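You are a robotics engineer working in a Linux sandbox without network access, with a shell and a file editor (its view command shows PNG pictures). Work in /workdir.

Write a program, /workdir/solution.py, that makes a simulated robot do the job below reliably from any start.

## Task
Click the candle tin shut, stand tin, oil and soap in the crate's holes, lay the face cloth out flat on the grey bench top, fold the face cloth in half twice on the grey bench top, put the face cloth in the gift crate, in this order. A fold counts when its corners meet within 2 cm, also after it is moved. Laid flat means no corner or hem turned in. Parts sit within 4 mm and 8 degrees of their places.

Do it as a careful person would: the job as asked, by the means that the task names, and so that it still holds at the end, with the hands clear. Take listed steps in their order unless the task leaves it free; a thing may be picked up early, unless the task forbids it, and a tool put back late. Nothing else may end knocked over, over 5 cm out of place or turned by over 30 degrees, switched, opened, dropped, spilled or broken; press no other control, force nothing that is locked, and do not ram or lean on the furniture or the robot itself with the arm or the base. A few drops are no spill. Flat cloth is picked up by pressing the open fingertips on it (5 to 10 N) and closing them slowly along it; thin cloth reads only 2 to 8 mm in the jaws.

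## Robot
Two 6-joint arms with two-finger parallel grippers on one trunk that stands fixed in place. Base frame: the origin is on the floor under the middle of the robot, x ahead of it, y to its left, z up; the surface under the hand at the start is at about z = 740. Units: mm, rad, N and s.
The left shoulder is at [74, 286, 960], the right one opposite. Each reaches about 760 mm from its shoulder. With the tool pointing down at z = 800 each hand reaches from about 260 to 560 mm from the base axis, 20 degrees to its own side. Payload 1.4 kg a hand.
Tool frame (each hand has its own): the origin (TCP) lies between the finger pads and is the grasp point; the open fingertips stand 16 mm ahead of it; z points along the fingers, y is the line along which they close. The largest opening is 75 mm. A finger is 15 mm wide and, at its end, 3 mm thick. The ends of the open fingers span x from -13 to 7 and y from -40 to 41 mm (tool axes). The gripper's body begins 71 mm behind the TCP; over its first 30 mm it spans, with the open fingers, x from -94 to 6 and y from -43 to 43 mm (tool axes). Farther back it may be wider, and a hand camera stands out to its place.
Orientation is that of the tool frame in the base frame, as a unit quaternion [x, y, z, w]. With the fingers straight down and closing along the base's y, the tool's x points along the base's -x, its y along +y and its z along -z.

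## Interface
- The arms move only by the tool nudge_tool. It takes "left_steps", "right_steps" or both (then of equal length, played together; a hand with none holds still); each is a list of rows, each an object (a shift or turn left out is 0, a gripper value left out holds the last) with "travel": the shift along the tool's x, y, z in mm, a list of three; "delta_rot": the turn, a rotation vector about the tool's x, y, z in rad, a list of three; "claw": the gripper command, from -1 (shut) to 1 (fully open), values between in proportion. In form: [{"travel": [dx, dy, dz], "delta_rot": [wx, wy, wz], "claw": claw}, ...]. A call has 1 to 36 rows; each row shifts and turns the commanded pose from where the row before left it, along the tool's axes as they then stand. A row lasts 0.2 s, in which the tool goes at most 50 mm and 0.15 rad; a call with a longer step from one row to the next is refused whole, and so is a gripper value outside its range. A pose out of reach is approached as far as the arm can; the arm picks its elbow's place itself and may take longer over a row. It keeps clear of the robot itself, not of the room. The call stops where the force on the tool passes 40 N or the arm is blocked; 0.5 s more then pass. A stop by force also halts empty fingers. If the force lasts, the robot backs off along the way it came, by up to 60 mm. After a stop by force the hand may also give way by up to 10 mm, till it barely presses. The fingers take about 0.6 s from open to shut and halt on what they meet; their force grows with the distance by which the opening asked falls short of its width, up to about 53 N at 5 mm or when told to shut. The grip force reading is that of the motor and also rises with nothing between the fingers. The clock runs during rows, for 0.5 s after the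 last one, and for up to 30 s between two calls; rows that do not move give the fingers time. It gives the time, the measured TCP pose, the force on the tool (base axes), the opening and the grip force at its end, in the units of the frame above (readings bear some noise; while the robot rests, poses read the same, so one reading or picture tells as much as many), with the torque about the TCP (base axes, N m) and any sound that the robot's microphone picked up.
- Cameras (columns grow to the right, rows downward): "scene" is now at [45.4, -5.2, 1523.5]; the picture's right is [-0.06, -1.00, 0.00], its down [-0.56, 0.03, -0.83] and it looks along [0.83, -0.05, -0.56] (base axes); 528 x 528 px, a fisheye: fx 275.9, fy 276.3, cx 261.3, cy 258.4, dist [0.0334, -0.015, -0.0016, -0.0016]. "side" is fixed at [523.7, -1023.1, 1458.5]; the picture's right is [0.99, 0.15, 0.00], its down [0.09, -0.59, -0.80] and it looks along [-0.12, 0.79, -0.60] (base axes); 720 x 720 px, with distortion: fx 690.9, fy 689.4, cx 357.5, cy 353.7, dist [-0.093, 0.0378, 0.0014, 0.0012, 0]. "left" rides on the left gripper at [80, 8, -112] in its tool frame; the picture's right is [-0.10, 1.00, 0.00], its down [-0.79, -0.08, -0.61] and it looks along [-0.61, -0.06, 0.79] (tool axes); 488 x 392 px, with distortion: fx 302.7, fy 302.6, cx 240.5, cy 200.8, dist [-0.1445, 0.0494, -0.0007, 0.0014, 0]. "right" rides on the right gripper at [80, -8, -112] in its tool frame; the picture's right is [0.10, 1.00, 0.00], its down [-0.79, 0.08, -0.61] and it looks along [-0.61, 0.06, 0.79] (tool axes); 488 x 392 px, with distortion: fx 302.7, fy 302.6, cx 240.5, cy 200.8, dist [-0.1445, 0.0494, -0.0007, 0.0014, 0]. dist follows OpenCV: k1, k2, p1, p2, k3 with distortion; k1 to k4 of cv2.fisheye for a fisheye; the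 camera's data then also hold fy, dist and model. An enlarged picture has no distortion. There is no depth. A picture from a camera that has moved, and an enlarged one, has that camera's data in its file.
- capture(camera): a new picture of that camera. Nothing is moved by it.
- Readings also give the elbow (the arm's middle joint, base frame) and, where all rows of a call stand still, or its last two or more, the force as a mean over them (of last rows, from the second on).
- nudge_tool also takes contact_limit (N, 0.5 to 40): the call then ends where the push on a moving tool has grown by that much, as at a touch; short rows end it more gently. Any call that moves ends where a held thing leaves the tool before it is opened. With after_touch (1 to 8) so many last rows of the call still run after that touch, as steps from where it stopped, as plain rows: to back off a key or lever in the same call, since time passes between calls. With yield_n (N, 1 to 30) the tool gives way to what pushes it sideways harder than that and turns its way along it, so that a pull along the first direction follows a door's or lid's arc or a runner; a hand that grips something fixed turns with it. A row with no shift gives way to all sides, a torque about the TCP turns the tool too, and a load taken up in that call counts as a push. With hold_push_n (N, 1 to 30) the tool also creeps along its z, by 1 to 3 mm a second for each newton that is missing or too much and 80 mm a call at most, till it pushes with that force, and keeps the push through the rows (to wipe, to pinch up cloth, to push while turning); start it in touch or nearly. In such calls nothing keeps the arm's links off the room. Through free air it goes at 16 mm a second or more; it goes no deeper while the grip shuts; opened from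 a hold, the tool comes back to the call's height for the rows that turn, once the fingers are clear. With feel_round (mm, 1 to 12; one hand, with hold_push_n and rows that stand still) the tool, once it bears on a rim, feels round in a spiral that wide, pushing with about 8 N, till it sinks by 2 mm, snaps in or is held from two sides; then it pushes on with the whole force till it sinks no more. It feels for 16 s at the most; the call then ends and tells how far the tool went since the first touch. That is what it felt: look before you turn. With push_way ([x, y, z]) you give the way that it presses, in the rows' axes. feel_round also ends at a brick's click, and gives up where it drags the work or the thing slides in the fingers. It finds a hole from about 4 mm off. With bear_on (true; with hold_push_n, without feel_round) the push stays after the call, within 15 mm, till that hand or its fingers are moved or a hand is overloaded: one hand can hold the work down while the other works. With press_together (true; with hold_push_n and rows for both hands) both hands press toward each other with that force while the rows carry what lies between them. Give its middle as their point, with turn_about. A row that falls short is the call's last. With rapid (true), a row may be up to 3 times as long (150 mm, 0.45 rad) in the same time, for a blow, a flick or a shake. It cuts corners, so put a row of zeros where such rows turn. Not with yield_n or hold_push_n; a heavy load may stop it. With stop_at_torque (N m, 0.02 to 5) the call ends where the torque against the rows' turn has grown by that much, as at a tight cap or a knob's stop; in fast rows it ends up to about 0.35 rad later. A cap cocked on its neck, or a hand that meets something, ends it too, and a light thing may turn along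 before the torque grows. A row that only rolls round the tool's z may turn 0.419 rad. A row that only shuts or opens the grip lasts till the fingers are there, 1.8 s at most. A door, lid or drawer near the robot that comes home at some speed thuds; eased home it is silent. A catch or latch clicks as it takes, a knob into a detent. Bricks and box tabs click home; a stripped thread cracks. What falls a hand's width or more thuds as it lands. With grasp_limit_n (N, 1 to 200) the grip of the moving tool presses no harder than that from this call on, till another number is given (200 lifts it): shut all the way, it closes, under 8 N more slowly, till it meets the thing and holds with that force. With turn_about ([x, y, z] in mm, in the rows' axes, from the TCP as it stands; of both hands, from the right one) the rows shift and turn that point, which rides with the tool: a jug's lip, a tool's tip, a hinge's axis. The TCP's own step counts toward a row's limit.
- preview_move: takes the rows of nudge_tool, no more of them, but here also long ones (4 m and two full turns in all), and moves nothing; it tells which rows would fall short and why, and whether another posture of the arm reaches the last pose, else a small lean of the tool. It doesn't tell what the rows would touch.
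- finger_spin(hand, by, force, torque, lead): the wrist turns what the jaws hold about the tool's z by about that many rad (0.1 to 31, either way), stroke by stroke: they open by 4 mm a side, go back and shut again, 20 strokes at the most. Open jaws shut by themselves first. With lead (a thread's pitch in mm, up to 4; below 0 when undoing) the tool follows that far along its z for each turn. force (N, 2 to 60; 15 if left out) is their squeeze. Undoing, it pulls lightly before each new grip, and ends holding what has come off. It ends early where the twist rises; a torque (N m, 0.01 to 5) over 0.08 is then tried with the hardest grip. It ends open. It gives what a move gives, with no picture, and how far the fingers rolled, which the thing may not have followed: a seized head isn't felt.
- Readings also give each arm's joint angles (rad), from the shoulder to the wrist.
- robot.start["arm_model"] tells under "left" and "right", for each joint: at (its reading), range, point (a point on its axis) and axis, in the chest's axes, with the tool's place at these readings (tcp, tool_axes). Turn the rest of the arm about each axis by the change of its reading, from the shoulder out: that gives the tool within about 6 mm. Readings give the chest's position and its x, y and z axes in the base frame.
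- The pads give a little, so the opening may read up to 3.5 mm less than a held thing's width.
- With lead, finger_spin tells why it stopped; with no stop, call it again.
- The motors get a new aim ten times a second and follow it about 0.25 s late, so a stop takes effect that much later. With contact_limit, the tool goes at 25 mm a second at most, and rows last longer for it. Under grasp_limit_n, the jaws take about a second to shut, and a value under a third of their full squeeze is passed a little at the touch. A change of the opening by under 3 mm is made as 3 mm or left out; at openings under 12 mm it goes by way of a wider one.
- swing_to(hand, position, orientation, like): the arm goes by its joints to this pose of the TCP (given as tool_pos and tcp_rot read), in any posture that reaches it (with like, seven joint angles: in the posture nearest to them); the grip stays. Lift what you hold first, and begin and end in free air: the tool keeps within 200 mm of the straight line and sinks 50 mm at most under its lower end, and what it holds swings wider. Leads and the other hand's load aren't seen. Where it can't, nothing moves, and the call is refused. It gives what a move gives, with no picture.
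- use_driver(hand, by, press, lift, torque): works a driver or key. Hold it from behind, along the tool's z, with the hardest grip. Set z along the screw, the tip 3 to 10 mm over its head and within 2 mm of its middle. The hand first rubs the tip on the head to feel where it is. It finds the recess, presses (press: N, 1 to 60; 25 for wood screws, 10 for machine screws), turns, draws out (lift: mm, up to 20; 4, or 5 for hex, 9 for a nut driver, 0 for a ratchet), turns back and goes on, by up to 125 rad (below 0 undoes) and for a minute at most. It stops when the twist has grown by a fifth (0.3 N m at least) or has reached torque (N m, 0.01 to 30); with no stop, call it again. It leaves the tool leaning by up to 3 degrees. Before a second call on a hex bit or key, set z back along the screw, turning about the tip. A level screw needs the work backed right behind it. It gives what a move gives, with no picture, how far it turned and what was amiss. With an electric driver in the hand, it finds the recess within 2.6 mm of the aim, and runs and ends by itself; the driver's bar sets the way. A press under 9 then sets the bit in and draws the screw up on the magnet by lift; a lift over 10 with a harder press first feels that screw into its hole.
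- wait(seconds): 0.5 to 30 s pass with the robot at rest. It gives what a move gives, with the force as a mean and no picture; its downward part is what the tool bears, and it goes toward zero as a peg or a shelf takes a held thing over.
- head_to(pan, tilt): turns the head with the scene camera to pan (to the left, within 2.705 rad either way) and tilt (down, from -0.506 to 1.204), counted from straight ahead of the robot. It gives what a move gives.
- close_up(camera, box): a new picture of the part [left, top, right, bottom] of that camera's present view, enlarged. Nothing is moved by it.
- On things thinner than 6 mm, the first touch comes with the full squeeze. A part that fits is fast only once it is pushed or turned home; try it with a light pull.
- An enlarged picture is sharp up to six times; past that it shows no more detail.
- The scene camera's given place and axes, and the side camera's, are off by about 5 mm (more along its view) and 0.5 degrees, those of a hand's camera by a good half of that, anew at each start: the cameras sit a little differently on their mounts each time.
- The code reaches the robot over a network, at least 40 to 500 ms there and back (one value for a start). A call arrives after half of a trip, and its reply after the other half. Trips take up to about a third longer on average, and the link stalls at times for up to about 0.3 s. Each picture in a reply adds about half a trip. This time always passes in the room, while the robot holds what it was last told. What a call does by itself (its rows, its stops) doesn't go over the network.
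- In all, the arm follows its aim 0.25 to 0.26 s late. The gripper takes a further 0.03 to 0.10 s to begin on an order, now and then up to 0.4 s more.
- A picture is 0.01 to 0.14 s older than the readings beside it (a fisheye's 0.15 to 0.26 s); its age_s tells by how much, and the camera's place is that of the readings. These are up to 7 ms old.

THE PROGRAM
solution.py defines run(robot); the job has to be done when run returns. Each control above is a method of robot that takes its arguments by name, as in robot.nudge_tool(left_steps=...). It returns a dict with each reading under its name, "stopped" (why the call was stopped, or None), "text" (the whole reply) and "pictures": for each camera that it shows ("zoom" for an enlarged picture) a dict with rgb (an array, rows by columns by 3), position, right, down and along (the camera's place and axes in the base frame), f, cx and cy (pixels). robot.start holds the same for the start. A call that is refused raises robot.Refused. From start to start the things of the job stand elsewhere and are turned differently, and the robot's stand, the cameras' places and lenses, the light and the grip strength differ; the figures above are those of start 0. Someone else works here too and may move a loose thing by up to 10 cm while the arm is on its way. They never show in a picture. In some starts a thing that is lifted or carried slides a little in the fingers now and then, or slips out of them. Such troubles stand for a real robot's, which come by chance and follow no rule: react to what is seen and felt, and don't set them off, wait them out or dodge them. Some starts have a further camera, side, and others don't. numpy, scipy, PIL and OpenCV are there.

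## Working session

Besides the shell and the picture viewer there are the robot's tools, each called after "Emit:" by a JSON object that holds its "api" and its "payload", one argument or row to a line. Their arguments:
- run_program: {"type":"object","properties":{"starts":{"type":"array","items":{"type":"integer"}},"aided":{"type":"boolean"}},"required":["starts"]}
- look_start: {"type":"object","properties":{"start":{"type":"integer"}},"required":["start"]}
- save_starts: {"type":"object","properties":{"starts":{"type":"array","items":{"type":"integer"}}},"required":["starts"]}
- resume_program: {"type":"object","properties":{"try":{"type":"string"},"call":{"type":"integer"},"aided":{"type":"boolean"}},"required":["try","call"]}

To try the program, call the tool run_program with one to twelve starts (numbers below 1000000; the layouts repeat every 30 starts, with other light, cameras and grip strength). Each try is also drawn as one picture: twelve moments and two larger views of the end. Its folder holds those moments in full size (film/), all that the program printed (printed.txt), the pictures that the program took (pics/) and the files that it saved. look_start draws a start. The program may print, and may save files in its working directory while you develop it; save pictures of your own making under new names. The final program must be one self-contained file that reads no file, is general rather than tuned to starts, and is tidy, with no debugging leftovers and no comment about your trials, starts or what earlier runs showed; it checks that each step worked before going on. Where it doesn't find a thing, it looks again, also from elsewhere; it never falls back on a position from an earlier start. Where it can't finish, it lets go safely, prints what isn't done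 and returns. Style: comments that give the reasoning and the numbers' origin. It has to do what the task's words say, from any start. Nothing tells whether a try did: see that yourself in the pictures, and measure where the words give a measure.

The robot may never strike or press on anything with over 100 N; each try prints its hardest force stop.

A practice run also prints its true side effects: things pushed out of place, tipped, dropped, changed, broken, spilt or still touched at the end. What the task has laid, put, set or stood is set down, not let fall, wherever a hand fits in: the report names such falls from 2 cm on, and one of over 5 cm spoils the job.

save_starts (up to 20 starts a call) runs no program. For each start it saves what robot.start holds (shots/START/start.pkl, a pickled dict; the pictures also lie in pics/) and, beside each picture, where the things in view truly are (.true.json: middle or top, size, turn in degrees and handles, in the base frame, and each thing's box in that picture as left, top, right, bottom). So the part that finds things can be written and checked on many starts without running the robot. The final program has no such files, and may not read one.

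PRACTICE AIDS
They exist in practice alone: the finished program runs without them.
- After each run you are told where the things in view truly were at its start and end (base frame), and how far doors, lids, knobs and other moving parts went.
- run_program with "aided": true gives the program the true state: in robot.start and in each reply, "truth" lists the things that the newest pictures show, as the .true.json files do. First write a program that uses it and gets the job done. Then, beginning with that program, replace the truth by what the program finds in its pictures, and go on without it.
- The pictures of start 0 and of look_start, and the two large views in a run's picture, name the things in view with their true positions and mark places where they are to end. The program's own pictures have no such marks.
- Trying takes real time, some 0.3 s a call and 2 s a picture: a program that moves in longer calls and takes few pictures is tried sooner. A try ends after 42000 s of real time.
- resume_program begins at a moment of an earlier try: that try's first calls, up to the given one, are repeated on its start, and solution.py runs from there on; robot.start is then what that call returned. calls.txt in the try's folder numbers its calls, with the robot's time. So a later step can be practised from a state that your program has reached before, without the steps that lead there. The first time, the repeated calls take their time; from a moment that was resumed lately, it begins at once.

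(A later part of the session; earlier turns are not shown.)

```bash
cd /workdir; sed -n 95,252p src/10_geometry.py; cat src/15_things.py
```

```text
    xy = np.asarray(xy, float)[..., :2]
    return np.concatenate([xy, np.broadcast_to(z, xy.shape[:-1])[..., None]], -1)


def yaw_of(T):
    return bearing(T[..., :2, 0])


def lean_of(T):
    """The angle between a thing's own z and the vertical."""
    return np.arccos(np.clip(T[2, 2], -1, 1))


FINGERS_DOWN = np.diag([-1.0, 1.0, -1.0])


def tool(azimuth, tilt=0.0, lean=0.0):
    """A hand's orientation: fingers down, camera behind and looking towards `azimuth`; then the
    fingertips swung forward by `tilt` (the jaws stay level) and to the left by `lean`."""
    return turn(2, azimuth) @ turn(1, -np.asarray(tilt)) @ turn(0, lean) @ FINGERS_DOWN


def tool_angles(R):
    M = R @ FINGERS_DOWN
    return np.array([np.arctan2(M[1, 0], M[0, 0]), np.arcsin(M[2, 0]), np.arctan2(M[2, 1], M[2, 2])])


# -------------------------------------------------------------- kinematics
# Link sizes and joint ranges are those of robot.start["arm_model"], taken at the posture with the
# upper arm upright and the fingers down. `side` is +1 for the left arm and -1 for the right.
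UPPER_ARM = 264.0
FOREARM = np.array([245.0, 0.0, 60.0])
WRIST_DROP = 74.0                           # from the wrist's pitch axis to its centre
WRIST_TO_TCP = np.array([-44.0, 0.0, -166.3])
# The elbow is straight at 0.24 rad; stopping at 0.42 keeps away from that singularity.
JOINT_RANGE = np.array([[-2.583, 3.019], [-1.536, 2.059], [0.42, 3.054],
                        [-1.536, 1.536], [0.035, 3.107], [-2.059, 2.059]])


def arm_base(side):
    return np.array([60.0, 300.0 * side, 960.0])


def forward(side, q):
    """The poses of shoulder, elbow, forearm's end and TCP at the joint angles q."""
    q = np.moveaxis(np.asarray(q, float), -1, 0)
    base = pose(arm_base(side), turn(2, -side * q[0]))
    shoulder = base @ pose([20, 0, 0], turn(1, q[1]))
    elbow = shoulder @ pose([0, 0, UPPER_ARM], turn(1, q[2] - np.pi / 2))
    wrist = elbow @ pose(FOREARM, turn(1, q[3] - np.pi / 2))
    flange = wrist @ pose([0, 0, -WRIST_DROP], turn(0, side * (q[4] - np.pi / 2)) @ turn(2, side * q[5]))
    return shoulder, elbow, wrist, flange @ pose(WRIST_TO_TCP, FINGERS_DOWN)


def inverse(side, T):
    """Joint angles for TCP poses, elbow up. Out of reach, the elbow's angle leaves its range."""
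    R = T[..., :3, :3] @ FINGERS_DOWN
    centre = T[..., :3, 3] - R @ WRIST_TO_TCP - arm_base(side)
    swing = bearing(centre)
    M = turn(2, -swing) @ R
    pitch = np.arctan2(M[..., 0, 2], M[..., 2, 2])
    out = norm(centre[..., :2]) - 20 + WRIST_DROP * np.sin(pitch)
    up = centre[..., 2] + WRIST_DROP * np.cos(pitch)
    a, b, wanted = UPPER_ARM, norm(FOREARM), np.hypot(out, up)
    d = np.clip(wanted, 20, a + b - 1e-6)
    q1 = np.pi / 2 - np.arctan2(up, out) - np.arccos((a * a + d * d - b * b) / (2 * a * d))
    q2 = np.pi + np.arctan2(FOREARM[2], FOREARM[0]) - np.arccos((a * a + b * b - d * d) / (2 * a * b))
    q2 = q2 - np.maximum(wanted - d, 0) / 1000
    return np.stack([-side * swing, q1, q2, pitch - q1 - q2 + np.pi,
                     np.pi / 2 + side * np.arcsin(np.clip(-M[..., 1, 2], -1, 1)),
                     side * np.arctan2(M[..., 1, 0], M[..., 1, 1])], -1)


# ------------------------------------------------------------------ shapes
# The gripper in its tool frame: the task's figures, with the finger's taper read off a side view.
# A finger's front edge is at x = 6; by height z, where its back edge lies and how thick it is.
FINGER_Z = np.array([-66.0, -56.0, -44.0, -32.0, -10.0, 16.0])
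FINGER_BACK = np.array([-94.0, -94.0, -62.0, -48.0, -28.0, -6.0])
FINGER_THICK = np.array([25.0, 25.0, 21.0, 16.0, 7.0, 3.0])
FINGERTIP = 16.0
WIDE_OPEN = 75.0


@lru_cache
def hand_spheres(side, opening):
    """Spheres (x, y, z, radius) that cover the hand, in the tool frame."""
    rows = []
    for z in (14.5, 7, -2, -12, -22, -33, -45, -56):
        back, thick = np.interp(z, FINGER_Z, FINGER_BACK), np.interp(z, FINGER_Z, FINGER_THICK)
        r = thick / 2
        for x in np.linspace(6 - r, back + r, max(2, int((6 - back) / max(thick, 7)) + 1)):
            rows += [(x, s * (opening / 2 + r), z, r) for s in (-1, 1)]
    rows += [(x, y, -77, 14) for x in (-6, -31, -56, -82) for y in (-31, -10, 10, 31)]
    rows += [(-44, 0, z, 31) for z in (-105, -135, -165)] + [(-80, 0, -98, 18)]
    rows += [(x, 6 * side, -119, 8) for x in (0, 20, 40, 60)] + [(84, 8 * side, -118, 19)]
    return np.array(rows)


def hand_hulls(opening):
    """The corners of convex pieces that cover the hand, in the tool frame."""
    hulls = [[(x, y, z) for x in (6, -94) for y in (-45, 45) for z in (-68, -101)]]
    for side in (-1, 1):
        slices = [[(x, side * (opening / 2 + y), z) for x in (6, back) for y in (0, thick)]
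                  for z, back, thick in zip(FINGER_Z, FINGER_BACK, FINGER_THICK)]
        hulls += [a + b for a, b in zip(slices, slices[1:])]
    return np.array(hulls, float)


def moved_spheres(T, spheres):
    centres = apply(T, spheres[:, :3])
    return np.concatenate([centres, np.broadcast_to(spheres[:, 3:], centres.shape[:-1] + (1,))], -1)


def link_spheres(side, T):
    """Spheres that cover the upper arm (the first four), the forearm and the wrist's motors."""
    shoulder, elbow, wrist, _ = forward(side, inverse(side, T))
    upper = np.array([(0, 0, z, 40) for z in (60, 130, 200, 264)], float)
    fore = np.array([(x, 0, 55, 42) for x in (30, 85, 140, 195, 245)], float)
    motors = np.array([(20, 0, -30, 42), (60, 0, -74, 38), (80, 0, -74, 36)], float)
    return np.concatenate([moved_spheres(shoulder, upper), moved_spheres(elbow, fore),
                           moved_spheres(wrist, motors)], -2)


def solid(T, x=(0, 0), y=(0, 0), z=(0, 0), radius=0.0):
    """An upright box with rounded sides, given by its extents in the frame T; with extents of
    zero in x and y it is a cylinder."""
    centre = apply(T, [np.mean(x), np.mean(y), 0])
    return np.array([centre[0], centre[1], yaw_of(T), (x[1] - x[0]) / 2, (y[1] - y[0]) / 2, radius,
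                     centre[2] + z[0], centre[2] + z[1]])


def distance(points, solids):
    """From each point to the nearest of the solids; below zero inside one."""
    nearest = np.full(points.shape[:-1], 1e4)
    for x, y, yaw, half_x, half_y, radius, low, high in solids:
        dx, dy, c, s = points[..., 0] - x, points[..., 1] - y, np.cos(yaw), np.sin(yaw)
        a, b = abs(c * dx + s * dy) - half_x, abs(c * dy - s * dx) - half_y
        a = np.hypot(np.maximum(a, 0), np.maximum(b, 0)) + np.minimum(np.maximum(a, b), 0) - radius
        b = np.maximum(low - points[..., 2], points[..., 2] - high)
        nearest = np.minimum(nearest, np.hypot(np.maximum(a, 0), np.maximum(b, 0))
                             + np.minimum(np.maximum(a, b), 0))
    return nearest


def gap(spheres, solids):
    return (distance(spheres[..., :3], solids) - spheres[..., 3]).min(-1)


def gap_between(a, b):
    """The least gap between two sets of spheres."""
    p, q = a[..., :3], b[..., :3]
    d2 = (p ** 2).sum(-1)[..., :, None] + (q ** 2).sum(-1)[..., None, :] - 2 * p @ np.swapaxes(q, -1, -2)
    return (np.sqrt(abs(d2)) - a[..., :, None, 3] - b[..., None, :, 3]).min((-1, -2))


# The robot's own shoulder plate and mast, measured in its head camera's picture.
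OWN_BODY = [solid(np.eye(4), (-65, 162), (-402, 402), (850, 895)),
            solid(pose([-30, 0, 0]), z=(895, 1500), radius=30)]


# ------------------------------------------------------------------ things

def ring(radius, z, at=(0, 0), n=48):
    return at_height(at + radius * heading(np.arange(n) * 2 * np.pi / n), z)


def rectangle(half_x, half_y, z, at=(0, 0)):
    return at_height(at + np.array([(-1, -1), (1, -1), (1, 1), (-1, 1)]) * (half_x, half_y), z)


def rounded_cube(size, r):
    grid = np.stack(np.meshgrid(*[(0, 0.4, 1)] * 3), -1).reshape(-1, 3)[1:]
    corner = size / 2 - r + r * unit(grid)
    return np.vstack([corner * (a, b, c) for a in (-1, 1) for b in (-1, 1) for c in (-1, 1)]) + UP * size / 2


def along_loop(corners, spacing):
    """Evenly spaced points on a closed polygon, and its direction at each."""
    sides = np.roll(corners, -1, 0) - corners
    ends = np.cumsum(norm(sides))
    n = max(int(ends[-1] / spacing), 8)
    at = (np.arange(n) + 0.5) * ends[-1] / n
    i = np.searchsorted(ends, at)
    return corners[i] + sides[i] - unit(sides[i]) * (ends[i] - at)[:, None], unit(sides[i])


class Thing:
    """A rigid thing; its frame is at the middle of its foot. `hulls` are its convex pieces, which
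    make its outline in a picture, and `lines` the closed edges that may show within that outline."""

    def __init__(self, name, colour, hulls, lines=(), square=False, glass=False):
        self.name, self.colour, self.hulls, self.lines = name, colour, hulls, lines
        self.square, self.glass = square, glass
        corners = np.vstack(hulls)
        self.radius, self.height = corners[:, 0].max(), corners[:, 2].max()
        self.middle = UP * self.height / 2

    def bodies(self, T):
        return [apply(T, hull) for hull in self.hulls]

    def solids(self, T):
        r = self.radius
        if self.square:
            return [solid(T, (-r, r), (-r, r), (0, self.height))]
        if lean_of(T) > 0.6:
            return [solid(standing(T[:2, 3], bearing(T[:2, 2]), T[2, 3]), (0, self.height), (-r, r), (-r, r))]
        return [solid(T, z=(0, self.height), radius=r)]

    def spheres(self):
        reach = self.radius * (1.3 if self.square else 1.0) - 3
        centres = np.vstack([ring(reach, z, n=12) for z in (3, self.height / 2, self.height - 3)])
        return np.c_[centres, np.full(len(centres), 3.0)]


class Crate(Thing):
    """The crate's x points from the cloth's bay to the block with the holes."""
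    X, Y, RIM, WALL, FLOOR = 142.0, 102.0, 40.0, 6.0, 5.0
    BLOCK_X, BLOCK_TOP = 60.0, 22.0

    def __init__(self):
        x, y, w, top = self.X, self.Y, self.WALL, self.BLOCK_TOP
        block = rectangle((x - w - self.BLOCK_X) / 2, y - w, top, ((x - w + self.BLOCK_X) / 2, 0))
        lines = [rectangle(x, y, self.RIM), rectangle(x - w, y - w, self.RIM), block,
                 ring(27.75, top, HOLES["tin"]), ring(14.75, top, HOLES["oil"]),
                 rectangle(17.8, 17.8, top, HOLES["soap"])]
        super().__init__("crate", "wood", [np.vstack([rectangle(x, y, 0), lines[0]])], lines)

    def solids(self, T):
        x, y, w, high = self.X, self.Y, self.WALL, (0, self.RIM)
        return [solid(T, (-x, x), (-y, y), (0, self.FLOOR)),
                solid(T, (self.BLOCK_X, x), (-y, y), (0, self.BLOCK_TOP)),
                solid(T, (-x, w - x), (-y, y), high), solid(T, (x - w, x), (-y, y), high),
                solid(T, (-x, x), (-y, w - y), high), solid(T, (-x, x), (y - w, y), high)]


# All sizes, and the holes' places in the crate's frame, were measured in enlarged pictures.
# The holes leave 0.75 mm all round each thing.
HOLES = {"tin": np.array([98.0, 60.0]), "oil": np.array([98.0, -7.0]), "soap": np.array([98.0, -66.0])}
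CRATE = Crate()
BAY = np.array([(CRATE.BLOCK_X - CRATE.X + CRATE.WALL) / 2, 0.0, CRATE.FLOOR])
LID_SEAT = 40.0                     # the height of the lid's rim on the shut tin
TIN_BODY = np.vstack([ring(26.1, 0), ring(26.85, 0.8), ring(26.85, 40.3)])
LID_SKIN = np.vstack([ring(27.7, 0), ring(27.7, 12.1), ring(26.8, 13.0)])
LID = Thing("lid", "copper", [LID_SKIN])
OPEN_TIN = Thing("open tin", "copper", [TIN_BODY, np.vstack([ring(25.8, 40), ring(25.8, 49.5)])], [ring(23.85, 50)])
TIN = Thing("tin", "copper", [TIN_BODY, LID_SKIN + UP * LID_SEAT])
OIL = Thing("oil", "blue", [np.vstack([ring(12.8, 0), ring(13.8, 1), ring(13.8, 51), ring(8.3, 60)]),
                            np.vstack([ring(9.65, 62), ring(9.65, 75.1), ring(8.8, 76)])], glass=True)
SOAP = Thing("soap", "green", [rounded_cube(34, 2.1)], square=True)
BENCH = np.array([265.0, 540.0])    # half its depth and length; its frame's x points to the wall
BENCH_TOP = Thing("bench", "grey", [rectangle(*BENCH, 0)])
```

```bash
cd /workdir && cat dev/debug.py; cat dev/h0.py; grep -n "close_up" runs/030_start13/calls.txt | sed -n 22,34p; ls runs/030_start13/pics | sed -n 30,50p
```

```text
# ---- development only
import os, pickle, time, traceback
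np.set_printoptions(precision=1, suppress=True, linewidth=190)
DEBUG = {'n': 0, 'rig': None, 'show': True, 'dir': '.', 'ims': None}
def now():
    return DEBUG['rig'].time if DEBUG['rig'] is not None else 0.0
def log(*a):
    line = '%6.1f ' % now() + ' '.join('%.2f' % x if isinstance(x, (float, np.floating)) else str(x) for x in a)
    if DEBUG['rig'] is None: print(line)
    else: open('log.txt', 'a').write(line + '\n')
def save_image(im, name):
    DEBUG['n'] += 1
    if DEBUG['ims'] is not None: DEBUG['ims'].append(im); return
    os.makedirs(DEBUG['dir'] + '/dbg', exist_ok=True)
    cv2.imwrite('%s/dbg/%03d_%s.jpg' % (DEBUG['dir'], DEBUG['n'], name.replace(' ', '_')), im[..., ::-1], [cv2.IMWRITE_JPEG_QUALITY, 90])
def show(view, points, name, note=''):
    if not DEBUG['show']: return
    im = view.rgb.astype(np.uint8).copy()
    for p in np.clip(view.pixels(points), -1e4, 1e4).reshape(-1, 2): cv2.circle(im, (int(p[0] * 8), int(p[1] * 8)), 5, (0, 255, 255), -1, cv2.LINE_AA, 3)
    cv2.putText(im, '%s %s t=%.0f' % (name, '%.2f' % note if isinstance(note, (float, np.floating)) else note, now()), (4, 14), 0, 0.45, (255, 255, 0), 1, cv2.LINE_AA)
    save_image(im, name)
def fmt(T):
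    return '%s %s' % (T[:3, 3], np.degrees(tool_angles(T[:3, :3])) if T[2, 2] < 0.2 else np.degrees([yaw_of(T), lean_of(T)]))
def true_thing(T, name):
    for t in T or []:
        if t['name'].endswith(name) and 'centre' in t: return t
STATE = None
class Counted:
    def __init__(s, r): s._r = r; s.start = r.start; s.Refused = r.Refused; s.n = STATE['n'] if STATE else 0
    def __getattr__(s, k):
        f = getattr(s._r, k)
        def g(**kw):
            s.n += 1; return f(**kw)
        return g
def all_things(): return {t.name: t for t in (CRATE, LID, OPEN_TIN, TIN, OIL, SOAP)}
def checkpoint(rig, tag, **extra):
    """Call right after a call that gives readings."""
    if not hasattr(rig.robot, 'n'): return
    hp = dict(rig.head_picture); hp['rgb'] = np.zeros((1, 1, 3), np.uint8)
    S = dict(n=rig.robot.n, arms=[dict(a.__dict__, held=a.held.name if a.held else None, lens=dict(a.lens, rgb=np.zeros((1, 1, 3), np.uint8))) for a in rig.arms], head_error=rig.head_error, bench=rig.bench,
             places={k.name: v for k, v in rig.places.items()}, cloth=rig.cloth, head_picture=hp, extra=extra, time=rig.time,
             more={k: v for k, v in rig.__dict__.items() if k in ('crate_home','tin_shut','lid_on','heard')})
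    pickle.dump(S, open('state_%s.pkl' % tag, 'wb')); log('CHECKPOINT', tag, 'call', rig.robot.n)
def restore(robot):
    rig = Rig.__new__(Rig); S = STATE; rig.robot = robot; rig.arms = []
    for d in S['arms']:
        a = Arm.__new__(Arm); a.__dict__.update(d); a.lens = d.get('lens'); a.held = all_things().get(d['held']); rig.arms.append(a)
    for a in rig.arms:
        if a.lens: a.lens['rgb'] = np.zeros((392, 488, 3), np.uint8)
    rig.head_error, rig.bench, rig.cloth, rig.head_picture, rig.time = S['head_error'], S['bench'], S['cloth'], S['head_picture'], S['time']
    rig.head_picture['rgb'] = np.zeros((528, 528, 3), np.uint8); rig.__dict__.update(S.get('more', {}))
    rig.places = {all_things()[k]: v for k, v in S['places'].items()}; rig.truth = None; rig.start = robot.start; DEBUG['rig'] = rig
    rig.__dict__.update(S['extra'].get('attrs', {}))
    return rig
SIDE_CAM = {}
def side_shot(rig, point, half, name='side'):
    if 'pic' not in SIDE_CAM: SIDE_CAM['pic'] = rig.picture('side')
    v = View(SIDE_CAM['pic'], camera_pose(SIDE_CAM['pic']))
    pic = rig.picture('side', v.box(np.asarray(point, float), half)); show(View(pic, camera_pose(pic)), np.zeros((0, 3)), 's_' + name)
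def gauge(rig):
    if 'tc' not in DEBUG: DEBUG['tc'] = STATE['extra'].get('tc') if STATE else true_thing(rig.start.get('truth'), 'crate')
    tc = true_thing(rig.truth, 'crate') or DEBUG['tc']
    return rig.places[CRATE] @ inv(standing(tc['centre'], np.radians(tc['yaw']))) if tc else np.eye(4)
def true_corners(rig):
    t = true_thing(rig.truth, 'cloth')
    return apply(gauge(rig), t['own_corners']) if t else np.zeros((0, 3))
def ints(a): return np.round(a).astype(int).tolist()
def save_view(rig, v, name, **kw):
    save_image(v.rgb.astype(np.uint8), name)
    pickle.dump(dict(rgb=v.rgb.astype(np.uint8), focal=v.focal, centre=v.centre, radial=v.radial, tangential=v.tangential, T=v.T, bench=rig.bench, crate=rig.places[CRATE], C=true_corners(rig), arms=[a.T for a in rig.arms], openings=[a.opening for a in rig.arms], **kw), open('dbg/%03d_%s.pkl' % (DEBUG['n'], name), 'wb'))
def watch(rig, carry, name, F, corners=None):
    log_carry(carry); C = true_corners(rig)
    if not len(C): return
    if corners is not None: DEBUG['idx'] = [int(np.argmin(norm(C[:, :2] - q))) for q in corners]
    ia, ib, ic, id_ = DEBUG['idx']; order = DEBUG['idx'] if name == 'f1' else [ic, ib, ia, id_] if DEBUG['side'] > 0 else [id_, ia, ib, ic]
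    DEBUG['frame'] = (F, order, name, sorted(carry.holds, key=lambda a: -a.side), carry); trace(rig, 'before')
def trace(rig, tag):
    if 'frame' not in DEBUG or not len(true_corners(rig)): return
    F, order, name, arms, carry = DEBUG['frame']
    if name == 'st' and tag in ('hung', 'laid', 'after'): F = carry.site
    C = apply(inv(F), true_corners(rig)[order]); P = C[:, :2]
    log('  T', name, tag, [a.opening for a in arms], ints(C), [ints(apply(inv(F), fingertips(a.T))) for a in arms] if tag != 'after' else
        'RES L %s R %s' % (ints(C[0] - C[3]), ints(C[1] - C[2])) if name == 'f1' else 'RES %s SPREAD %.0f' % (ints(P[1:] - P[0]), norm(P[:, None] - P).max()))
    if name + ' ' + tag in DEBUG.get('hand', ()): save_view(rig, rig.hand_view(arms[0]), name + '_hand_' + tag, F=F, order=order)
    if name + ' ' + tag in DEBUG.get('head', ()): save_view(rig, rig.close_view(fingertips(arms[0].T), 150), name + '_head_' + tag, F=F, order=order)
    if tag == 'after': del DEBUG['frame']
def draw_outline(o, size=390, C=(), note=''):
    half = max(norm(o.rim - o.centre).max() + 15, 130); cell = 2 * half / size
    im, grid = plan_view(o.view, o.view.rgb, o.centre, half, cell, TABLE + 3); im = np.ascontiguousarray(im[::-1, ::-1]).astype(np.uint8)
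    P = lambda p: tuple(int(v) for v in (o.centre + half - np.asarray(p)[:2])[::-1] / cell)
    for p in o.rim[::2]: cv2.circle(im, P(p), 0, (0, 255, 255))
    for c in o.corners:
        if c.merit < -1.5: continue
        cv2.line(im, P(c.xy), P(c.xy + 20 * c.first), (0, 255, 0)); cv2.line(im, P(c.xy), P(c.xy + 20 * c.second), (0, 255, 0))
        q = np.clip(P(c.xy - 6 * (c.first + c.second)), (0, 10), size - 30); cv2.putText(im, '%.1f' % c.merit, tuple(map(int, q)), 0, .5, (255, 255, 255), 1, cv2.LINE_AA)
    for p in C: cv2.circle(im, P(p), 3, (0, 0, 255), -1)
    cv2.putText(im, note, (4, size - 6), 0, .55, (255, 255, 0), 1, cv2.LINE_AA)
    return im
def show_cloth(rig, o):
    C = true_corners(rig); t = true_thing(rig.truth, 'cloth') or {}
    log('CLOTH area %.2f' % (o.area / CLOTH ** 2), 'sides', o.sides.round(), 'true', t.get('lies_open'), norm(C - np.roll(C, -1, 0))[:4].round(), t.get('top_z'))
    save_image(draw_outline(o, 390, C, 't=%.0f a=%.2f' % (now(), o.area / CLOTH ** 2)), 'cloth')
    v = o.view; pickle.dump(dict(rgb=v.rgb.astype(np.uint8), f=v.focal[0], cx=v.centre[0] + .5, cy=v.centre[1] + .5, T=v.T, bench=rig.bench, crate=rig.places[CRATE], C=C, truth=t), open('dbg/%03d_cloth.pkl' % DEBUG['n'], 'wb'))
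def variant(tag):
    """A number of its own for each of several tries that run at once."""
    os.makedirs('/workdir/dev/locks', exist_ok=True)
    for k in range(1000):
        try: os.mkdir('/workdir/dev/locks/%s_%d' % (tag, k)); return k
        except FileExistsError: pass
WALL0 = time.time()
def wall(): return time.time() - WALL0
class Timeout(BaseException): pass
def budget():
    if wall() > DEBUG.get('wall', 1e9): raise Timeout()
def log_carry(c):
    if isinstance(c, Scoop): return log('scoop', c.arm.name, np.degrees(tool_angles(c.R))[:2].round().tolist(), fmt(c.start), '->', fmt(c.site), c.cost, 'back', getattr(c, 'back', None), 'slack', c.slack())
    log('carry', [(a.name, np.degrees(tool_angles(h.R))[:2].round().tolist()) for a, h in c.holds.items()], fmt(c.start), '->', fmt(c.site), c.cost, 'rows', len(c.frames))
# offline views from a run's pictures
import sys,glob,json,pickle; sys.path.insert(0,'/workdir/dev')
import sol; from sol import *; from util import mont
def rig_of(run,tag='cal'):
    sol.STATE=pickle.load(open(f'/workdir/runs/{run}/state_{tag}.pkl','rb'))
    class R: start={}
    rig=restore(R()); sol.DEBUG['rig']=None; sol.DEBUG['ims']=[]; return rig
def pic_of(run,n):
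    f=glob.glob(f'/workdir/runs/{run}/pics/{n:03d}_*.png')[0]; p=json.load(open(f[:-3]+'json')); p['rgb']=cv2.imread(f)[...,::-1].copy(); return p
def hview(rig,run,n,arm,opening=75):
    p=pic_of(run,n); arm=rig.arms[arm]; arm.read=camera_pose(p)@inv(arm.given_mount); arm.opening=opening
    return View(p,arm.T@arm.mount,rig.bench,[apply(arm.T,h) for h in hand_hulls(opening)])
def over(v,pts,k=2,box=None):
    im=cv2.resize(v.rgb.astype(np.uint8),None,fx=k,fy=k,interpolation=cv2.INTER_CUBIC)
    for p in v.pixels(pts).reshape(-1,2): cv2.circle(im,tuple(int(x) for x in ((p+.5)*k-.5)*8),6,(0,255,255),-1,cv2.LINE_AA,3)
    return im if box is None else im[box[1]*k:box[3]*k,box[0]*k:box[2]*k]
60:60 95.3 s close_up
66:66 104.0 s close_up
68:68 107.5 s close_up
69:69 108.3 s close_up
72:72 113.0 s close_up
79:79 128.9 s close_up
81:81 130.8 s close_up
83:83 137.9 s close_up
89:89 146.5 s close_up
91:91 149.8 s close_up
92:92 150.6 s close_up
95:95 155.3 s close_up
102:102 171.2 s close_up
023_zoom.png
025_left.json
025_left.png
026_zoom.json
026_zoom.png
031_right.json
031_right.png
033_zoom.json
033_zoom.png
035_right.json
035_right.png
037_zoom.json
037_zoom.png
039_right.json
039_right.png
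040_zoom.json
040_zoom.png
043_right.json
043_right.png
044_zoom.json
044_zoom.png
```

```bash
cd /workdir && ls runs/030_start13/pics/*.png | sed -n 26,40p | xargs -n1 basename | tr '\n' ' '; python3 - <<'E'
import cv2,glob,numpy as np
fs=sorted(glob.glob('/workdir/runs/030_start13/pics/*.png'))
sel=[f for f in fs if 73<=int(f.split('/')[-1][:3])<=92]
print([f.split('/')[-1] for f in sel])
ims=[cv2.resize(cv2.imread(f),(400,400)) for f in sel[:6]]
while len(ims)<6: ims.append(ims[0]*0)
cv2.imwrite('/workdir/dev/m1.png',np.vstack([np.hstack(ims[:3]),np.hstack(ims[3:])]))
E
```

```text
047_right.png 048_zoom.png 051_scene.png 053_zoom.png 054_scene.png 055_zoom.png 056_zoom.png 057_zoom.png 058_zoom.png 059_zoom.png 060_zoom.png 063_right.png 065_zoom.png 066_zoom.png 071_zoom.png ['075_zoom.png', '082_zoom.png', '084_zoom.png', '086_zoom.png', '089_zoom.png']
```

View /workdir/dev/m1.png

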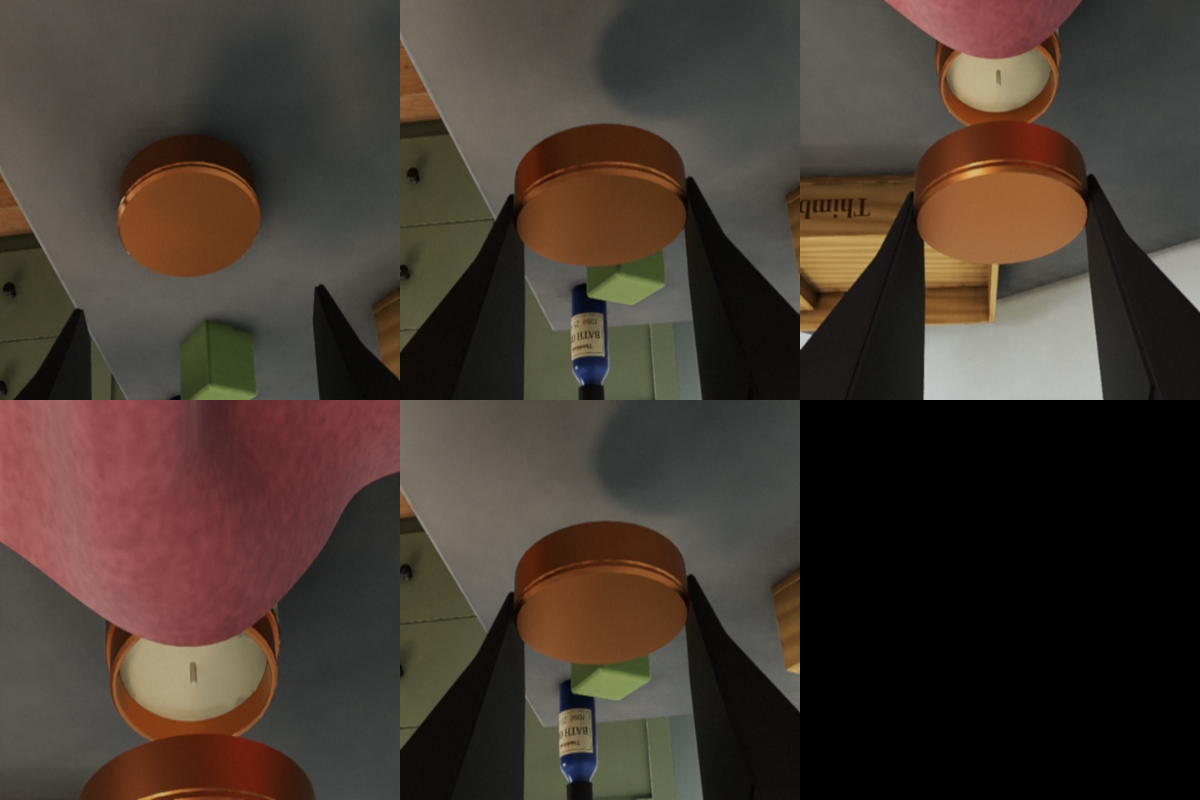

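```bash
cd /workdir && sed -n 1,308p src/20_camera.py
```

```text
# ----------------------------------------------------------------- cameras
# Hue range (degrees) and least strength of each colour, in log-chroma about the bench's grey:
# that takes out the cameras' casts and the shading.
COLOURS = {"pink": (-25, 12, 0.2), "copper": (14, 44, 0.3), "wood": (30, 56, 0.25),
           "dark copper": (14, 31, 0.4), "green": (58, 125, 0.16), "blue": (-165, -110, 0.3)}


def camera_pose(picture):
    return pose(picture["position"], np.array([picture["right"], picture["down"], picture["along"]], float).T)


def depth_in(mask):
    """Each pixel's distance from the outside of a mask."""
    return cv2.distanceTransform(mask.astype(np.uint8), cv2.DIST_L2, 5)


def grown(mask, pixels):
    return depth_in(~mask) <= pixels


def blobs(mask):
    """The connected parts of a mask as (area, centre, label), largest first, and the labels' image."""
    n, labels, stats, centres = cv2.connectedComponentsWithStats(mask.astype(np.uint8))
    return sorted([(stats[i, 4], centres[i], i) for i in range(1, n)], key=lambda b: -b[0]), labels


def painted(outlines, shape):
    mask = np.zeros(shape, np.uint8)
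    for corners in outlines:
        hull = cv2.convexHull(np.clip(corners, -2e4, 2e4).astype(np.float32))
        cv2.fillConvexPoly(mask, np.round(hull * 8).astype(np.int32), 1, shift=3)
    return mask > 0


class View:
    """A picture with the true pose T of its camera, whose axes are right, down and along.
    `screens` are convex bodies, each given by its corners, that hide what lies behind them."""

    def __init__(self, picture, T, bench=None, screens=()):
        self.rgb = np.asarray(picture["rgb"], np.float32)
        self.shape, self.size = self.rgb.shape[:2], np.array(self.rgb.shape[1::-1])
        self.focal = np.array([picture["f"], picture.get("fy", picture["f"])], float)
        self.centre = np.array([picture["cx"], picture["cy"]]) - 0.5       # from a pixel's corner to its middle
        self.fisheye = picture.get("model") == "fisheye"
        k = np.asarray(picture.get("dist", np.zeros(5)), float)
        self.radial = np.r_[k[[3, 2, 1, 0]] if self.fisheye else k[[4, 1, 0]], 1]
        self.tangential = np.zeros(2) if self.fisheye else k[[3, 2]]
        self.T, self.bench, self.screens = T, bench, list(screens)

    @property
    def eye(self):
        return self.T[:3, 3]

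    def distort(self, xy):
        r2 = np.minimum((xy ** 2).sum(-1, keepdims=True), 2.5)      # the polynomial holds only so far out
        return xy * (np.polyval(self.radial, r2) + 2 * (xy @ self.tangential)[..., None]) + self.tangential * r2

    def pixels(self, points):
        local = (np.asarray(points, float) - self.eye) @ self.T[:3, :3]
        if self.fisheye:
            xy = unit(local[..., :2]) * np.arctan2(norm(local[..., :2]), local[..., 2])[..., None]
        else:
            xy = local[..., :2] / np.maximum(local[..., 2:], 1.0)
        return self.distort(xy) * self.focal + self.centre

    def rays(self, pixels):
        seen = (np.asarray(pixels, float) - self.centre) / self.focal
        xy = seen.copy()
        for _ in range(8):
            xy += seen - self.distort(xy)
        local = at_height(unit(xy) * np.sin(norm(xy))[..., None], np.cos(norm(xy))) if self.fisheye \
            else unit(at_height(xy, 1.0))
        return local @ self.T[:3, :3].T

    def on_level(self, pixels, z):
        rays = self.rays(pixels)
        return self.eye + rays * (z - self.eye[2]) / np.minimum(rays[..., 2:], -1e-2)

    def scale(self, point):
        """Pixels per mm at a point."""
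        return min(norm(self.pixels(point + self.T[:3, 0]) - self.pixels(point)), self.focal[0] / 50)

    def box(self, point, half):
        """The part of the picture, of the picture's own shape, with `half` mm to both sides of a point."""
        reach = min(half * self.scale(point) / self.size[0], 0.49) * self.size
        centre = np.clip(self.pixels(point), reach + 1, self.size - reach - 1)
        return np.r_[centre - reach, centre + reach]

    def within(self, pixels, margin=3):
        return ((pixels >= margin) & (pixels <= self.size - 1 - margin)).all(-1)

    def sample(self, image, pixels):
        grid = pixels.reshape(-1, pixels.shape[-2], 2).astype(np.float32)
        values = cv2.remap(np.asarray(image, np.float32), grid[..., 0], grid[..., 1], cv2.INTER_LINEAR,
                           borderMode=cv2.BORDER_REPLICATE)
        return values.reshape(pixels.shape[:-1] + image.shape[2:])

    def silhouette(self, bodies):
        return painted([self.pixels(corners) for corners in bodies], self.shape)

    def over_bench(self, margin):
        """The mask of the pixels that look at the bench top, widened by `margin` mm."""
        if self.bench is None:
            return np.ones(self.shape, bool)
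        n = self.size // 4
        grid = np.stack(np.meshgrid(np.arange(n[0]), np.arange(n[1])), -1) * 4 + 1.5
        beyond = (abs(apply(inv(self.bench), self.on_level(grid, TABLE))[..., :2]) - BENCH).max(-1)
        return cv2.resize(beyond.astype(np.float32), tuple(self.size)) < margin

    @cached_property
    def screened(self):
        return grown(self.silhouette(self.screens), 4)

    @cached_property
    def tones(self):
        """Hue, strength of colour and lightness, each against the bench's grey."""
        smooth = cv2.GaussianBlur(self.rgb, (0, 0), 0.8)
        r, g, b = np.moveaxis(np.log(smooth + 8), -1, 0)
        chroma, light = np.dstack([r - (g + b) / 2, 0.866 * (g - b)]), smooth.mean(2)
        dull = (norm(chroma) < 0.25) & (light > 50) & (light < 175)
        top = dull & self.over_bench(-10) & ~self.screened
        dull = top if top.sum() > 1500 else dull
        if dull.any():
            chroma, light = chroma - np.median(chroma[dull], 0), light / np.median(light[dull])
        return np.degrees(bearing(chroma)), norm(chroma), light

    def mask(self, colour):
        hue, strength, light = self.tones
        if colour == "grey":
            found = (strength < 0.15) & (light > 0.6) & (light < 1.4)
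        elif colour == "cream":
            found = (strength < 0.45) & (light > 1.5) & (hue > 20) & (hue < 130)
        elif colour == "black":
            found = light < 0.4
        else:
            low, high, least = COLOURS[colour]
            found = (hue > low) & (hue < high) & (strength > least)
        return found & ~self.screened

    def hidden(self, points, solids):
        """Which points lie outside the picture, behind a screen or behind one of the solids."""
        pixels = self.pixels(points)
        steps = np.r_[2:100:3, 100:260:10][:, None, None]       # a crate's wall is 6 mm thick
        sight = points + np.minimum(steps, norm(self.eye - points)[:, None]) * unit(self.eye - points)
        return (~self.within(pixels) | (self.sample(self.screened, pixels) > 0)
                | (distance(sight, solids).min(0) < -0.3))


# ------------------------------------------------- finding things in a view

def slide(view, evidence, bodies, reach):
    """Slides the silhouette of `bodies` by up to `reach` pixels to where the evidence (+1 for the
    thing's colour, -1 for bare bench) fills it and ends round it. Gives the shift and the score."""
    outlines = [np.clip(view.pixels(corners), -400, 900) for corners in bodies]
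    low, high = np.vstack(outlines).min(0), np.vstack(outlines).max(0)
    rim, reach = max(2, int(0.1 * (high - low).min())), int(reach) + 1
    low, high = low.astype(int) - rim - 1, high.astype(int) + rim + 2
    inside = painted([o - low for o in outlines], tuple((high - low)[::-1]))
    window, shown = [cv2.warpAffine(image.astype(np.float32), np.c_[np.eye(2), reach - low], tuple(high - low + 2 * reach))
                     for image in (evidence, ~view.screened)]
    area = max((inside * shown[reach:-reach, reach:-reach]).sum(), 0.3 * inside.sum(), 1)
    template = np.float32((1.5 * inside - 0.5 * grown(inside, rim)) / area)
    _, score, _, at = cv2.minMaxLoc(cv2.matchTemplate(window, template, cv2.TM_CCORR))
    return np.array(at, float) - reach, score


def slide_onto(view, evidence, thing, T, reach):
    """The pose, level with T and within about `reach` mm of it, that suits the evidence best."""
    score = 0.0
    for share in (1.0, 0.25):       # twice, since the silhouette changes with the place
        middle = apply(T, thing.middle)
        shift, score = slide(view, evidence, thing.bodies(T), min(share * reach * view.scale(middle), 150))
        T = shifted(T, view.on_level(view.pixels(middle) + shift, middle[2]) - middle)
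    return T, score


def edges_of(view, thing, T):
    """Points on a thing's edges in its own frame, their directions, and which are on its outline.
    The outline runs so that the thing lies to its right in the picture."""
    spacing = max(1.2, 5 / view.scale(T[:3, 3]), thing.radius / 25)
    hulls = []
    for hull in thing.hulls:
        pixels = view.pixels(apply(T, hull)) if not view.fisheye else apply(inv(view.T) @ T, hull)
        if view.fisheye:
            pixels = 300 * pixels[:, :2] / pixels[:, 2:]
        hulls.append(hull[cv2.convexHull(pixels.astype(np.float32), returnPoints=False)[:, 0]])
    outlines = [cv2.convexHull(view.pixels(apply(T, hull)).astype(np.float32)) for hull in hulls]
    pieces = []
    for k, corners in enumerate(hulls + list(thing.lines)):
        points, ways = along_loop(corners, spacing)
        keep = np.ones(len(points), bool)
        if k < len(hulls):
            for other in outlines[:k] + outlines[k + 1:]:
                keep &= [cv2.pointPolygonTest(other, tuple(map(float, p)), False) < 0
                         for p in view.pixels(apply(T, points))]
        pieces.append((points[keep], ways[keep], np.full(keep.sum(), k < len(hulls))))
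    return [np.concatenate(column) for column in zip(*pieces)]


def visible_edges(view, thing, T, solids):
    """The edge points that show, in the thing's frame and in the picture, with their normals
    there, and which are on the outline."""
    points, ways, outer = edges_of(view, thing, T)
    keep = ~view.hidden(apply(T, points), list(solids) + (thing.solids(T) if thing is CRATE else []))
    pixels = view.pixels(apply(T, points[keep]))
    normals = unit(view.pixels(apply(T, points[keep] + 0.1 * ways[keep])) - pixels)[:, ::-1] * (1, -1)
    return points[keep], pixels, normals, outer[keep]


def snap_edges(view, thing, T, solids, reach):
    """The pose, level with T and within about `reach` mm of it, with the most of its edges on the
    picture's. A fit alone would take one edge of a thin wall for the other."""
    points, pixels, normals, _ = visible_edges(view, thing, T, solids)
    if len(points) < 10:
        return T
    middle, light = apply(T, points.mean(0)), cv2.GaussianBlur(np.log(view.rgb.mean(2) + 8), (0, 0), 1.2)
    steps = np.linspace(-reach, reach, 41) * view.scale(middle)
    shifts = np.stack(np.meshgrid(steps, steps), -1).reshape(-1, 1, 2)
    slopes = abs((view.sample(np.dstack(np.gradient(light)[::-1]), pixels + shifts) * normals).sum(-1))
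    best = shifts[np.argmax((slopes / (slopes + 0.03)).mean(1)), 0]
    return shifted(T, view.on_level(view.pixels(middle) + best, middle[2]) - middle)


def edge_offsets(view, evidence, pixels, normals, outer, window):
    """How far along each normal the nearest strong edge lies, and how clear it is: where the
    evidence drops, or, without it, where the picture changes. On an outline the change of colour
    counts for more than that of lightness, which shadows and the bench's edge have too."""
    image = view.rgb if evidence is None else 60 * evidence
    steps = np.arange(-3 * window - 2, 3 * window + 2.1, 0.5)
    sideways = normals[:, ::-1] * (1, -1)
    profiles = np.mean([view.sample(image, (pixels + s * sideways)[:, None] + steps[:, None] * normals[:, None])
                        for s in (-1.5, -0.5, 0.5, 1.5)], 0)
    slope = gaussian_filter1d(profiles, 1.5, axis=1, order=1)
    if evidence is None:
        strength = norm(slope - 0.75 * outer[:, None, None] * slope.mean(-1, keepdims=True)) / np.sqrt(3)
    else:
        strength = np.maximum(-slope, 0)
    weights = strength ** 3 * np.exp(-0.5 * (steps / window) ** 2) + 1e-9
    total = weights.sum(1)
    return weights @ steps / total, total / (total + 30)        # half weight at about 2 levels a step


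# A pose, the share of the visible edge points that agree with it, and its covariance.
Fit = namedtuple("Fit", "T share covariance")


def fit_edges(view, thing, T, spread, solids=(), evidence=None, window=4.0):
    """Refines a pose until the thing's edges lie on those of the picture. `spread` tells how far
    it may shift along (mm) and turn about (rad) its own axes. The wide first rounds follow the
    outline in `evidence`. Glass mirrors the bench at its foot and along its sides, so there only
    the upper part's colour counts, and the outline may seem 0.3 mm wider or narrower."""
    spread = np.maximum(np.r_[spread, 0.3 if thing.glass else 0], 1e-5)
    centre = pose(thing.middle)

    def moved(x):
        return T @ centre @ pose(x[..., :3], rotmat(x[..., 3:6])) @ inv(centre)

    x = np.zeros(7)
    windows = [w for w in (20, 13, 8, 5, 4, 3, 2.5, 2, 1.5, 1.5, 1.2, 1, 1, 1) if w <= window]
    for w in windows:
        now, rough = moved(x), evidence is not None and w > 2.5
        points, _, _, outer = edges = visible_edges(view, thing, now, solids)
        keep = outer & (points[:, 2] > 40 * thing.glass - 1) | (not rough)
        points, pixels, normals, outer = [column[keep] for column in edges]
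        if len(points) < 10:
            return Fit(now, 0.0, np.diag(spread[:6] ** 2))
        offsets, clear = edge_offsets(view, evidence if rough else None, pixels, normals, outer, w)
        nudged = view.pixels(apply(moved(x + np.diag(spread) * 1e-3), points))
        J = ((nudged - pixels) * normals).sum(-1).T * 1e3
        J[:, 6] = spread[6] * view.scale(now[:3, 3]) * outer
        offsets -= J[:, 6] * x[6] / spread[6]
        step = np.zeros(7)
        for _ in range(5):
            # Neighbouring points err alike, so each counts as if it were off by the window's width.
            weights = clear / (1 + ((offsets - J @ step) / (0.5 * w)) ** 2) / w ** 2 / (1 + 5 * thing.glass)
            doubt = inv((J.T * weights) @ J + np.eye(7))
            step = doubt @ ((J.T * weights) @ offsets - x / spread)
        x += step * spread
        share = np.mean(clear * (abs(offsets - J @ step) < 0.7))
    show(view, apply(moved(x), points), thing.name, share)  #D
    return Fit(moved(x), share, (doubt * spread * spread[:, None])[:6, :6])


def plan_view(view, image, centre, half, cell, z=TABLE):
    """An image as seen from straight above: rows run along x, columns along y."""
    steps = np.arange(-half, half + cell / 2, cell)
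    grid = at_height(np.stack(np.meshgrid(steps, steps, indexing="ij"), -1) + centre[:2], z)
    pixels = view.pixels(grid)
    values = view.sample(image, pixels)
    return (values.T * view.within(pixels, 0).T).T, grid


def best_rectangle(scores, grid, half):
    """The pose of the rectangle with these half sizes that holds the most of a plan view's scores."""
    cell, middle = norm(grid[0, 1] - grid[0, 0]), (len(grid) - 1) / 2
    size = tuple(int(2 * h / cell) // 2 * 2 + 1 for h in half[::-1])
    tries = []
    for yaw in np.radians(np.arange(-90, 90, 2.0)):
        R = turn(2, yaw)[:2, :2]
        back = np.c_[R.T, middle - R.T @ (middle, middle)]
        turned = cv2.warpAffine(scores.astype(np.float32), back, scores.shape,
                                flags=cv2.WARP_INVERSE_MAP | cv2.INTER_LINEAR)
        _, score, _, at = cv2.minMaxLoc(cv2.blur(turned, size, borderType=cv2.BORDER_CONSTANT))
        tries.append((score, yaw, grid.mean((0, 1))[:2] + R @ (np.array(at[::-1]) - middle) * cell))
    score, yaw, xy = max(tries, key=lambda t: t[0])
    return standing(xy, yaw), score
```

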